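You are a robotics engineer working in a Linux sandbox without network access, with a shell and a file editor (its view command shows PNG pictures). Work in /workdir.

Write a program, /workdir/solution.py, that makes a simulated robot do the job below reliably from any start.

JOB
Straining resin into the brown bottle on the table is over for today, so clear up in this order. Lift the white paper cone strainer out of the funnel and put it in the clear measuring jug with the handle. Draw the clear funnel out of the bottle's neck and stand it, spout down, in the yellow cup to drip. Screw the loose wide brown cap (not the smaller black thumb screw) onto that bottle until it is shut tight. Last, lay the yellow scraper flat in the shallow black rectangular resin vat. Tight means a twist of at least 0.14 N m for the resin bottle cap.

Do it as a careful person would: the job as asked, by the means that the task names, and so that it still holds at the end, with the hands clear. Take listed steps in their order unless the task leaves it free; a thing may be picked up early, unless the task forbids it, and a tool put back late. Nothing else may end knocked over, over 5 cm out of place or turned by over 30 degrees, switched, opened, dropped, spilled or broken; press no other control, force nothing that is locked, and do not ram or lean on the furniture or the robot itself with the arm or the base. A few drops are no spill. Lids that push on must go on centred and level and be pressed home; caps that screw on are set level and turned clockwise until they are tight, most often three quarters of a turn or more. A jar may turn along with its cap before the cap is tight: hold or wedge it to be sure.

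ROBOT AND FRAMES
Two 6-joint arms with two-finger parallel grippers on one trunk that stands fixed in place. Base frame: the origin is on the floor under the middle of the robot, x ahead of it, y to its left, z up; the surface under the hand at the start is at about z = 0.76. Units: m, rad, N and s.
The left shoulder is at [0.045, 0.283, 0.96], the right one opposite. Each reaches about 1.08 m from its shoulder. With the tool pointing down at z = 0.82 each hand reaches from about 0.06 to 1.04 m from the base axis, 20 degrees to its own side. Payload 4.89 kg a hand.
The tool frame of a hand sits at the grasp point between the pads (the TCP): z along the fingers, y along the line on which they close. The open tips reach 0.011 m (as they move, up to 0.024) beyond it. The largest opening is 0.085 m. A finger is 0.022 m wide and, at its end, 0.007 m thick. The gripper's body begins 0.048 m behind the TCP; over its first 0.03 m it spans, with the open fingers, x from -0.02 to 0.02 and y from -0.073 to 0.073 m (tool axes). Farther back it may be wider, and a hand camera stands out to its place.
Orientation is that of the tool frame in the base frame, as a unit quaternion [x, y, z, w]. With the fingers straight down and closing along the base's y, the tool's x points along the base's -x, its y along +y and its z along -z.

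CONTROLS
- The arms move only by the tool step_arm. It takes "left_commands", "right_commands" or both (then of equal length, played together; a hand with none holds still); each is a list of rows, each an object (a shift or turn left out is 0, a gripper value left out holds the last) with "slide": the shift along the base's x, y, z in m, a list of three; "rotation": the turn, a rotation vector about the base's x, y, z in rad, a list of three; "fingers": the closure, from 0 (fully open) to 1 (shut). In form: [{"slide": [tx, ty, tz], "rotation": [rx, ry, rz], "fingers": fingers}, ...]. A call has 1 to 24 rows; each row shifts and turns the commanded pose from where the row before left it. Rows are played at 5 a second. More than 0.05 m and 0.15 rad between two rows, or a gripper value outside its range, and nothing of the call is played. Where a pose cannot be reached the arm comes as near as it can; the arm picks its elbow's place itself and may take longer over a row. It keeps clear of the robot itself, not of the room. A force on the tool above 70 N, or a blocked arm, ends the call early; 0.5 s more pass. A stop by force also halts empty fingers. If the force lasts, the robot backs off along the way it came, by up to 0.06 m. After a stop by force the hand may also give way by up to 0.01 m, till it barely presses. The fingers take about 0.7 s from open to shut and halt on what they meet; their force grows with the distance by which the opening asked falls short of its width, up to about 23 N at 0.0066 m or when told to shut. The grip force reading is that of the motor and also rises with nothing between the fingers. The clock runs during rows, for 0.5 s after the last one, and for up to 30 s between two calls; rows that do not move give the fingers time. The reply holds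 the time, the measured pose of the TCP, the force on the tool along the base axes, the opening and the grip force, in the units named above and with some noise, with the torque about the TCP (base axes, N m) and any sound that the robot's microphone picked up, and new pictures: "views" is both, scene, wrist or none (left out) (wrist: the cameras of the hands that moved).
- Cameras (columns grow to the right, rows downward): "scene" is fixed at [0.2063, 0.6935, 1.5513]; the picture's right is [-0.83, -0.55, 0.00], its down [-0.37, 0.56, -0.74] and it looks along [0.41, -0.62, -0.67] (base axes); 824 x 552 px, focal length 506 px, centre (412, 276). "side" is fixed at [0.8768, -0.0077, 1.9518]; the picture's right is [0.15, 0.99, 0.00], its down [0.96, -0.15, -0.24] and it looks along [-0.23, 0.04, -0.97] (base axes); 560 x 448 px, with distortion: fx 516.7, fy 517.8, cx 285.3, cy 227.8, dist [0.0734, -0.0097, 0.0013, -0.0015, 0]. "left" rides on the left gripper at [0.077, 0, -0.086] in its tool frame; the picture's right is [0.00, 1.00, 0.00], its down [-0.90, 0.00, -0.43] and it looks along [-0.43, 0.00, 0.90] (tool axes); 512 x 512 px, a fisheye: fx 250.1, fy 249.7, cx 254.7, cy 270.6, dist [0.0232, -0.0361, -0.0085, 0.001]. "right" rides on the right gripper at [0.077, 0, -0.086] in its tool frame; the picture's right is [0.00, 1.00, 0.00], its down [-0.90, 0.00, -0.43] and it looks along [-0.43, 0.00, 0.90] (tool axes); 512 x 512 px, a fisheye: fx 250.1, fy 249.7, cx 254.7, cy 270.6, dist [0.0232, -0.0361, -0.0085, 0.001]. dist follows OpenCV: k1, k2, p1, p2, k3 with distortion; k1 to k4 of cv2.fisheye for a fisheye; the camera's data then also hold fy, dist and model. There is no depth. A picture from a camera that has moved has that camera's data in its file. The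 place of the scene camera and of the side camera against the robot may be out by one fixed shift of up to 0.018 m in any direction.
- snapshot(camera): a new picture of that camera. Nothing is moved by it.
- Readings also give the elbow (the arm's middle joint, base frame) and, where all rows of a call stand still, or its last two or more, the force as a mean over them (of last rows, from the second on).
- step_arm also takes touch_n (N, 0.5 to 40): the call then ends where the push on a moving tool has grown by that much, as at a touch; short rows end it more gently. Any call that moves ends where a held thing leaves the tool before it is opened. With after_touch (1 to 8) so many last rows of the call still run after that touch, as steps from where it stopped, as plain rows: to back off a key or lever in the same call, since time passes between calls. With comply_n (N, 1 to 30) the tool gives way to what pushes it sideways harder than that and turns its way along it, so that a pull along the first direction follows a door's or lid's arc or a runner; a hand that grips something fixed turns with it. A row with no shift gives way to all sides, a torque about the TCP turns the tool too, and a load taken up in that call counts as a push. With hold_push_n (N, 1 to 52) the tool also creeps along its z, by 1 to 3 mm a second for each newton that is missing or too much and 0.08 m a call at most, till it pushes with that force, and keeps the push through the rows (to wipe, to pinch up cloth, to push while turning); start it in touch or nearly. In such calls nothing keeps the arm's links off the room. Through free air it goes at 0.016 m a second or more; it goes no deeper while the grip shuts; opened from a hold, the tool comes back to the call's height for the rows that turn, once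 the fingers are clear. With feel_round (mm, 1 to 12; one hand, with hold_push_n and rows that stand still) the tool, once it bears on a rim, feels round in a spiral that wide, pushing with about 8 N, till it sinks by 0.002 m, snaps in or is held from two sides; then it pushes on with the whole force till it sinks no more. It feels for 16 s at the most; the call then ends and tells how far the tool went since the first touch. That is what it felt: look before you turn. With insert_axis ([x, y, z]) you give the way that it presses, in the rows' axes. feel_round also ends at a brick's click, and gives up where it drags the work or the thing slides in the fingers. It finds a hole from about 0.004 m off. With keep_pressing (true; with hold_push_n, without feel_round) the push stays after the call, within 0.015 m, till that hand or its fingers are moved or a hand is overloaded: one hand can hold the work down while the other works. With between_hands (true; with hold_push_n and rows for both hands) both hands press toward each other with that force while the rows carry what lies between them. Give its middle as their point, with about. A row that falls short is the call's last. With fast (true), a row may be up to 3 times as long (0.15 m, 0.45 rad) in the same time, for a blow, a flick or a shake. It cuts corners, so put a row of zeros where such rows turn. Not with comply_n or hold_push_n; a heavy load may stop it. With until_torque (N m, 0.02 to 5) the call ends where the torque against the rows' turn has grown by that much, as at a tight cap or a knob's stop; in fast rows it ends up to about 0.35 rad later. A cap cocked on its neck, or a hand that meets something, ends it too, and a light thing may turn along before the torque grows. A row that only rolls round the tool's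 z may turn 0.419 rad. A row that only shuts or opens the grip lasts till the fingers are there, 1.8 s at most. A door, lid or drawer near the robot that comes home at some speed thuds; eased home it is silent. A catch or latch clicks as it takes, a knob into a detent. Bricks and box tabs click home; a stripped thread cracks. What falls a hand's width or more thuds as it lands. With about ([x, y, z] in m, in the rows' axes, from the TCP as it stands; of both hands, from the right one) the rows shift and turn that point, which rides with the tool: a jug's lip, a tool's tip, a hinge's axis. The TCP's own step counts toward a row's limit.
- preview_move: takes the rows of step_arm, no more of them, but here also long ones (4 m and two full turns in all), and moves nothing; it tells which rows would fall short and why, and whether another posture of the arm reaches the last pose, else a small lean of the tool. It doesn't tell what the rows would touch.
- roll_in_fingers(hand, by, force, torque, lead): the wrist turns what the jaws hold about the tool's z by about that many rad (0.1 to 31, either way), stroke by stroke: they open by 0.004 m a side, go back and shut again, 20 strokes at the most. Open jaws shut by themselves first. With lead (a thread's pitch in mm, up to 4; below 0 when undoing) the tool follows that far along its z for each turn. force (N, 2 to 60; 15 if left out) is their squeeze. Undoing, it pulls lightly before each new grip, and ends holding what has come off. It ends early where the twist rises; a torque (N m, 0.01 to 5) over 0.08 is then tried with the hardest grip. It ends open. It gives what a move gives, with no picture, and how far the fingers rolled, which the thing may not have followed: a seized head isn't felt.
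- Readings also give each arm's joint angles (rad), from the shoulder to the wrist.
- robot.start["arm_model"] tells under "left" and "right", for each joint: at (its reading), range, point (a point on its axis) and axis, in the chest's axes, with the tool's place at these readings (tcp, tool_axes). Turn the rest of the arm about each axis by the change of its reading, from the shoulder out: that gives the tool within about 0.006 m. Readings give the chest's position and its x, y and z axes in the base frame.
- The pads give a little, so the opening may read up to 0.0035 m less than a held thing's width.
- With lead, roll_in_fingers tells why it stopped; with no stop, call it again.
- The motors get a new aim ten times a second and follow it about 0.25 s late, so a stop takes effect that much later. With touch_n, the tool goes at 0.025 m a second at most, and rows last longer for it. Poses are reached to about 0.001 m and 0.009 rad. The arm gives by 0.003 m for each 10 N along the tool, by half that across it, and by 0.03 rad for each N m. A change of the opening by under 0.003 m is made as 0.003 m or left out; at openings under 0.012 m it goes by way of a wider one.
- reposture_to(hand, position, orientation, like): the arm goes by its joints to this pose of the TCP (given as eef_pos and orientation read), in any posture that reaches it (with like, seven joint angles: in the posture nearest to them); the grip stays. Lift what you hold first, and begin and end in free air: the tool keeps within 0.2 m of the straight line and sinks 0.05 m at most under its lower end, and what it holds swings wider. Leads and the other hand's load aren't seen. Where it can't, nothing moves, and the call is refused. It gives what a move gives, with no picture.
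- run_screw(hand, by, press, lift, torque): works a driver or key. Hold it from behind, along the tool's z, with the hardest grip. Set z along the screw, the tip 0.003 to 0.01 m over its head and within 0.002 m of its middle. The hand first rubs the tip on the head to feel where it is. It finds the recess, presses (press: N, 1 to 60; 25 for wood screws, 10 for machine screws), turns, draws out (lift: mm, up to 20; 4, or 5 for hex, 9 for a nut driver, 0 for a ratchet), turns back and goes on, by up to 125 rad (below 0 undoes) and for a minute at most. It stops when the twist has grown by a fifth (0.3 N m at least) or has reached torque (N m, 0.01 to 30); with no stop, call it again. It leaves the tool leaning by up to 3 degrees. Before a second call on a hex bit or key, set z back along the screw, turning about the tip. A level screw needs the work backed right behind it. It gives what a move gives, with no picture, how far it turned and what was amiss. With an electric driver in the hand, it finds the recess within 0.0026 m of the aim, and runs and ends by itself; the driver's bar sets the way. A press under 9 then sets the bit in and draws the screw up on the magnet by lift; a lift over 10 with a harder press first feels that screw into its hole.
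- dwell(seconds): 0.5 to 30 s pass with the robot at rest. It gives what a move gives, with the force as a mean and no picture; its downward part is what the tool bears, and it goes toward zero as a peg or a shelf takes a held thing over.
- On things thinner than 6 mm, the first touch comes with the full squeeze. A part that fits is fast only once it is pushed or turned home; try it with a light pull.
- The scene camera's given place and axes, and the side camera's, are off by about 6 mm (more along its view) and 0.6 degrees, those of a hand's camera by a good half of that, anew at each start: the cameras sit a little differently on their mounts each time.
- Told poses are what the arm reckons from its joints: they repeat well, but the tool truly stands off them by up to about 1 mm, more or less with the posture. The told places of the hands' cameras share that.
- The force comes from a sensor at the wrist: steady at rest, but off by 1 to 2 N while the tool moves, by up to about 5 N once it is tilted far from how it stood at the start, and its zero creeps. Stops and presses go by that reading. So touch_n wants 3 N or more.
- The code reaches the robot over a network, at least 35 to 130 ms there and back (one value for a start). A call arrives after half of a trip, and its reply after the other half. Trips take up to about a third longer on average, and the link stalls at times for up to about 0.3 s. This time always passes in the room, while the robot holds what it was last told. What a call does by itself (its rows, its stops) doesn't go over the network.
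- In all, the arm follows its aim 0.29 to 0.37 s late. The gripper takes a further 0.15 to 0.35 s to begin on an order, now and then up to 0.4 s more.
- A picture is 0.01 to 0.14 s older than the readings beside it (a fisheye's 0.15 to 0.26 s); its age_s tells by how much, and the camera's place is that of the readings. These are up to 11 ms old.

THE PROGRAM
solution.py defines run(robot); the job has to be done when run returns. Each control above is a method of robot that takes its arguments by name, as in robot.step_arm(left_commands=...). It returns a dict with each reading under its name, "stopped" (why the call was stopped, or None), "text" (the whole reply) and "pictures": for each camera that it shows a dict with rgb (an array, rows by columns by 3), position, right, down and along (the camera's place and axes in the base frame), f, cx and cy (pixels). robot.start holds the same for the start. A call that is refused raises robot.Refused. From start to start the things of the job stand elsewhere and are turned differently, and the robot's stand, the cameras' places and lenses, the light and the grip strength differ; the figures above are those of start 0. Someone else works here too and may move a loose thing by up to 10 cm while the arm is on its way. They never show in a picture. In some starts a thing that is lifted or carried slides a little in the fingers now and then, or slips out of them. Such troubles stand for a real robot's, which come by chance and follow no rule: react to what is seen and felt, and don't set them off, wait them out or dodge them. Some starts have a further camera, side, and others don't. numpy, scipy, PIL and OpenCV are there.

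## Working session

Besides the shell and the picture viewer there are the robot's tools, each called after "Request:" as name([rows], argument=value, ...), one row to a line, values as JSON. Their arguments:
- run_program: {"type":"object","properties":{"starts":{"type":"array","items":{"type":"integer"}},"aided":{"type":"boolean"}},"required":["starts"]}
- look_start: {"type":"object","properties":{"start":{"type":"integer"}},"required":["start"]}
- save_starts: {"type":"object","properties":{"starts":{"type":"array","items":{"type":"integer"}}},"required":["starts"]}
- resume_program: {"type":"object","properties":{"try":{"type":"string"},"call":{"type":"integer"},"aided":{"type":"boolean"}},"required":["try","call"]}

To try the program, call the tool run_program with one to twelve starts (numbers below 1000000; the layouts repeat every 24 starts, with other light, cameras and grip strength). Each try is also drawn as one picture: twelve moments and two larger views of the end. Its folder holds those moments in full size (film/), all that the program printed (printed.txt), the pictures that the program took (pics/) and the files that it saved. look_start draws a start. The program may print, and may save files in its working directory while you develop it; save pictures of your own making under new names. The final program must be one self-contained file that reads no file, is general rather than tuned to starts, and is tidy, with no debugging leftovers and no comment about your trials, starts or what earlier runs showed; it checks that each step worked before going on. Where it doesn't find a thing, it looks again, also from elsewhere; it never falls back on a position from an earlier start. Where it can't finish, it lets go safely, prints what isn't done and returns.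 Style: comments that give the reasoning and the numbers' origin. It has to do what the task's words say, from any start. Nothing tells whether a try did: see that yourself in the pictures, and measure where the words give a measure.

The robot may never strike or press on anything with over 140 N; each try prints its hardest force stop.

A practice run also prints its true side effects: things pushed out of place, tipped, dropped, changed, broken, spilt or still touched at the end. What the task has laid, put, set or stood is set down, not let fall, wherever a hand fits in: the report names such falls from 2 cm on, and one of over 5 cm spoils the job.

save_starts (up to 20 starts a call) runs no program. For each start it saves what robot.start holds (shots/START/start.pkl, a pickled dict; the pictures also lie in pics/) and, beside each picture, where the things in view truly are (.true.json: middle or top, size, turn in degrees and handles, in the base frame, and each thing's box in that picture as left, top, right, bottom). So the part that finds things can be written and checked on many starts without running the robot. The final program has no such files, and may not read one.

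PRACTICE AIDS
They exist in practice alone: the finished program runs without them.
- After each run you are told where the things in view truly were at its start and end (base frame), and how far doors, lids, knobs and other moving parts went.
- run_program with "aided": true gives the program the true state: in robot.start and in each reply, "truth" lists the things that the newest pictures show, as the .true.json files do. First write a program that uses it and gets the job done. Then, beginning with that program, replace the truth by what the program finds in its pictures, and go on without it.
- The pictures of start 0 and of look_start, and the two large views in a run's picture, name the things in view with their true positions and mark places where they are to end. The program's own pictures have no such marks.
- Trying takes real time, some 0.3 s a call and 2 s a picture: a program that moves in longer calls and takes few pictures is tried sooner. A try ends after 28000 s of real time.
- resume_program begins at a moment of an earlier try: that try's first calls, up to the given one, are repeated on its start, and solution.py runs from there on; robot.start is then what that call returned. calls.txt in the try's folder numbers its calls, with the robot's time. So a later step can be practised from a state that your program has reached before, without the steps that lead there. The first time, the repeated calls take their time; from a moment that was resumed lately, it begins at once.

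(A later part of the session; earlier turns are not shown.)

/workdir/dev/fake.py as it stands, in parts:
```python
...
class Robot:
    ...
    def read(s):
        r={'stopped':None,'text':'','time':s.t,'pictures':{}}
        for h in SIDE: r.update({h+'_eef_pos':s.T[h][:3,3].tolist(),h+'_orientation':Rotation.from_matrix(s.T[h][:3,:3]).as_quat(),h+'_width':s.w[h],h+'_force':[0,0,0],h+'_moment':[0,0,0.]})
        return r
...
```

```bash
cd /workdir; cmp solution.py /tmp/final_v2.py && echo restored; python - <<'E'
import glob,os,cv2,numpy as np
# sequence of picture-taking calls by hand, to count search tours (5 two-handed pictures in a row)
for d in sorted(glob.glob('runs/038_*')+glob.glob('runs/039_*')):
    by={}
    for f in sorted(glob.glob(d+'/pics/*.png')):
        n,h=os.path.basename(f)[:-4].split('_'); by.setdefault(n,set()).add(h)
    s=''.join('B' if {'left','right'}<=v else 'l' if 'left' in v else 'r' for n,v in sorted(by.items()))
    print(d[-4:],len(open(d+'/calls.txt').readlines()),s)
a=cv2.imread('out/s2041_right.png'); print(a.shape)
E
```

```text
restored
2028 125 BBBBBBlllrlBBBBllllBBBBBrrrrBBBBBlllrrrrrrBBBBB
2029 116 BBBBBBlllrlBBBBllllBBBBrrrrBBBBBrrrllrrrrBBBBB
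2030 138 BBBBBBlllrlBBBBllllBBBBrrrrBBBBBBBBBBBBBBrrrllrrrrBBBB
2031 120 BBBBBBlllrlBBBBllllBBBBrrrrBBBBBlllrrrrrrBBBBB
2032 123 BBBBBBlllrrlBBBBrrrrBBBBrrrrBBBBBrrrllrrrrBBBB
2033 136 BBBBBBlllrrlBBBBllllBBBBrrrrBBBBBBBBBBBrrrllrrrrrrBBBB
2034 127 BBBBBBlllrrlBBBBBllllBBBBBrrrrBBBBBrrrllrrrrBBBB
2035 126 BBBBBBlllrlBBBBrrrrBBBBrrrrBBBBBBBlllrrrrrrBBBBB
2036 116 BBBBBBlllrlBBBBrrrrBBBBrrrrBBBBrrrllrrrrBBBB
2037 116 BBBBBBlllrlBBBBllllBBBBrrrrBBBBrrrllrrrrBBBBB
2038 125 BBBBBBlllrrlBBBBllllBBBBrrrrBBBBBrrrllrrrrrrBBBBB
2039 115 BBBBBBlllrlBBBBllllBBBBrrrrBBBBBrrrllrrrrBBBB
2040 122 BBBBBBlllrlBBBBllllBBBBrrrrBBBBBlllrrrrrrBBBBB
2041 141 BBBBBBlllrrlBBBBllllBBBBrrrrBBBBBBrrrllrrrrBBBBBrrrrBBBB
2042 115 BBBBBBrrrlrBBBBllllBBBBrrrrBBBBrrrllrrrrBBBBB
2043 130 BBBBBBlllrlBBBBllllBBBBrrrrBBBBBrrrllrrBBBBBrrrrBBBBB
2044 178 BBBBBBlllrrBBBBBllllrrlBBBBrrrrBBBBrrrrBBBBBlllrrrrrBBBBBrrrBBBBBrrrrBBBBB
2045 117 BBBBBBlllrlBBBBllllBBBBrrrrBBBBrrrllrrrrBBBBB
2046 122 BBBBBBlllrlBBBBllllBBBBrrrrBBBBBBBrrrllrrrrBBBB
2047 146 BBBBBBrrrlBBBBBrrrlrBBBBrrrrBBBBrrrrBBBBBBrrrllllllBBBBB
2048 117 BBBBBBlllrlBBBBllllBBBBrrrrBBBBrrrllrrrrBBBB
2049 119 BBBBBBlllrrlBBBBrrrrBBBBrrrrBBBBrrrllrrrrBBBBB
2050 120 BBBBBBlllrlBBBBrrrrBBBBrrrrBBBBBrrrllrrrrBBBB
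2051 124 BBBBBBlllrlBBBBllllBBBBBrrrrBBBBBlllrrrrrrBBBBB
(800, 2000, 3)
```

View /workdir/out/s2041_right.png

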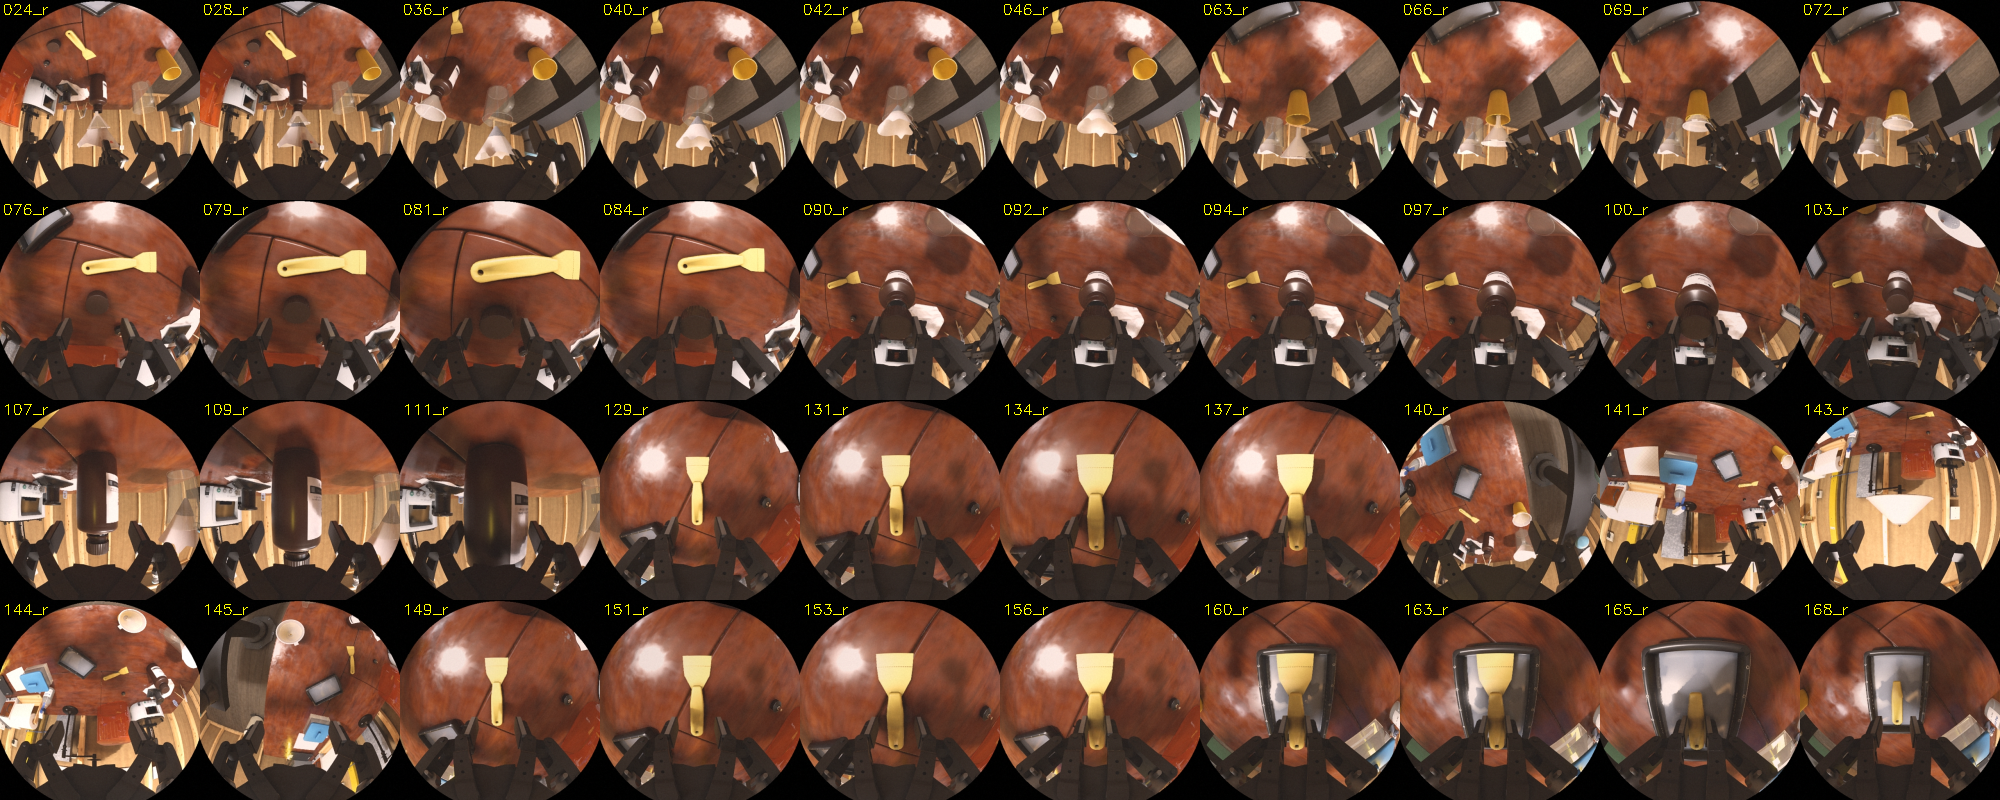

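View /workdir/out/s2047_right.png

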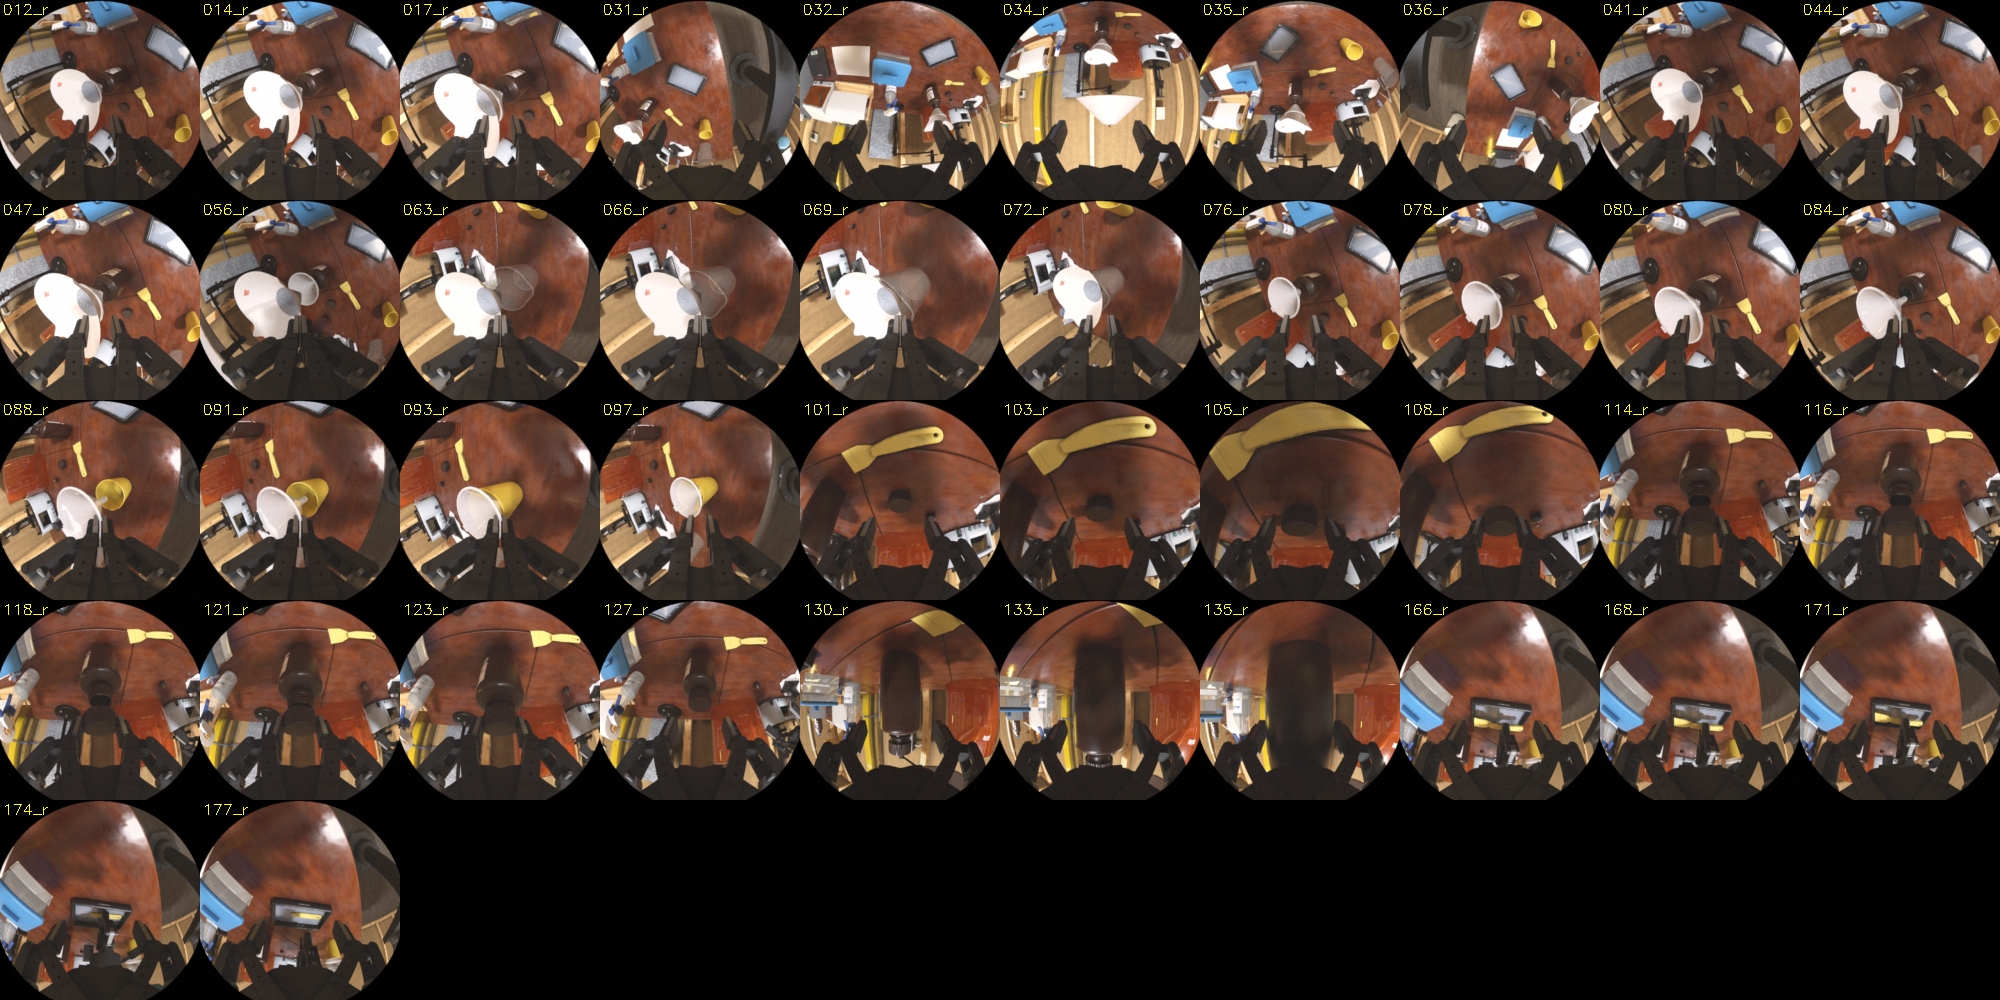

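View /workdir/out/s2047_left.png

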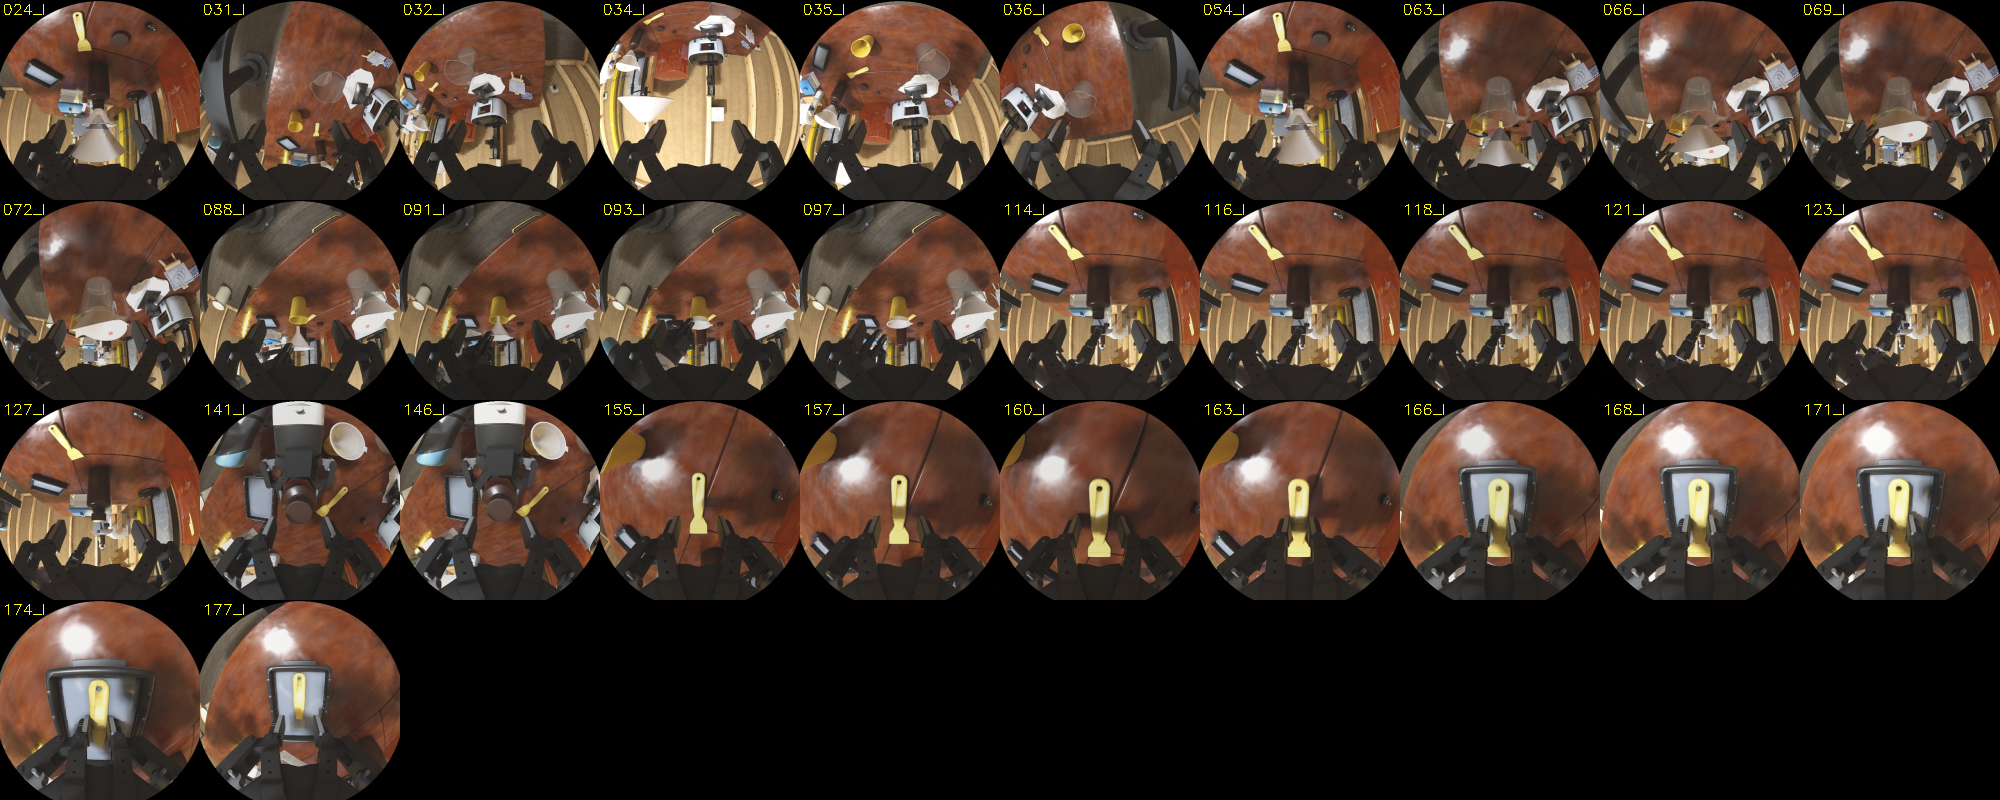

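```bash
cd /workdir; python - <<'E'
import cv2,glob,numpy as np
def tiles(d,hand,sel,size=200):
    fs=sorted(glob.glob(f'{d}/pics/*_{hand}.png')); t=[]
    for f in fs[sel]:
        im=cv2.imread(f); im=cv2.resize(im[96:416,96:416] if size==201 else im,(200,200),interpolation=cv2.INTER_AREA)
        im=cv2.convertScaleAbs(im,alpha=1.35)
        cv2.putText(im,d[-4:]+' '+f.split('/')[-1][:5],(2,14),0,0.5,(0,255,255),1); t.append(im)
    while len(t)%10: t.append(np.zeros((200,200,3),np.uint8))
    return t
t=tiles('runs/039_start2043','right',slice(-19,-4))
t+=tiles('runs/038_start2030','left',slice(-20,-6),201)
t+=tiles('runs/038_start2033','left',slice(-17,-6),201)
cv2.imwrite('out/m3.png',np.vstack([np.hstack(t[i:i+10]) for i in range(0,len(t),10)]))
E
sed -n 88,108p runs/039_start2043/calls.txt | tr '\n' ';'
```

```text
88 258.3 s roll_in_fingers;89 261.9 s step_arm;90 262.9 s step_arm;91 267.2 s step_arm;92 268.8 s step_arm;93 270.6 s step_arm;94 276.3 s step_arm;95 278.3 s step_arm;96 279.3 s step_arm;97 282.1 s step_arm;98 283.1 s step_arm;99 285.3 s step_arm;100 289.4 s step_arm;101 291.8 s step_arm;102 295.2 s step_arm;103 297.8 s step_arm;104 300.1 s step_arm;105 303.7 s step_arm;106 311.1 s step_arm;107 314.1 s step_arm;108 315.2 s step_arm;
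```

View /workdir/out/m3.png

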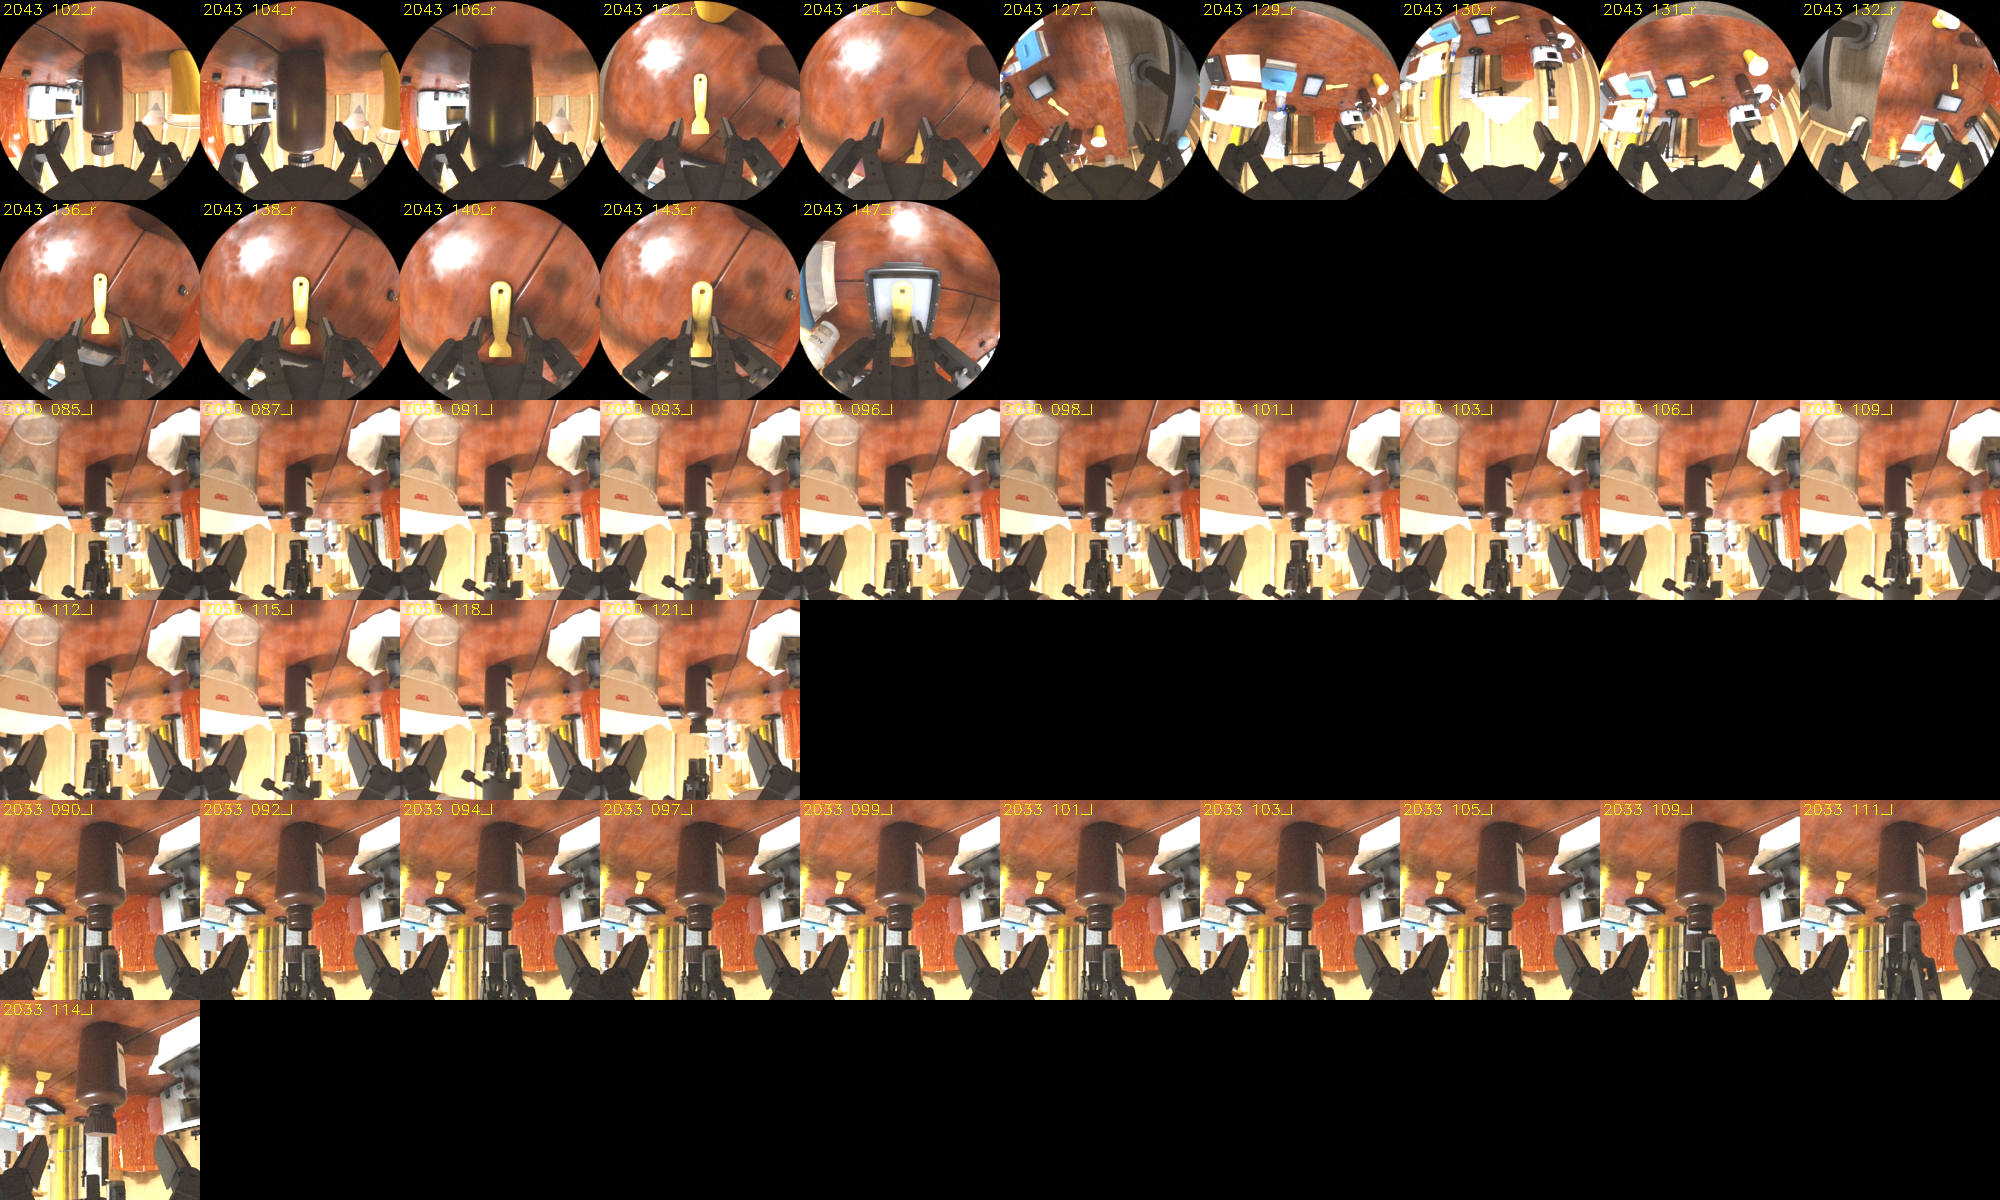

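```bash
cd /workdir; cmp solution.py runs/039_start2051/solution.py && cmp solution.py runs/038_start2028/solution.py && python -c "import ast;ast.parse(open('solution.py').read());print('identical to the tried version, parses')"; cat runs/038_*/printed.txt runs/039_*/printed.txt | wc -c
```

```text
identical to the tried version, parses
0
```

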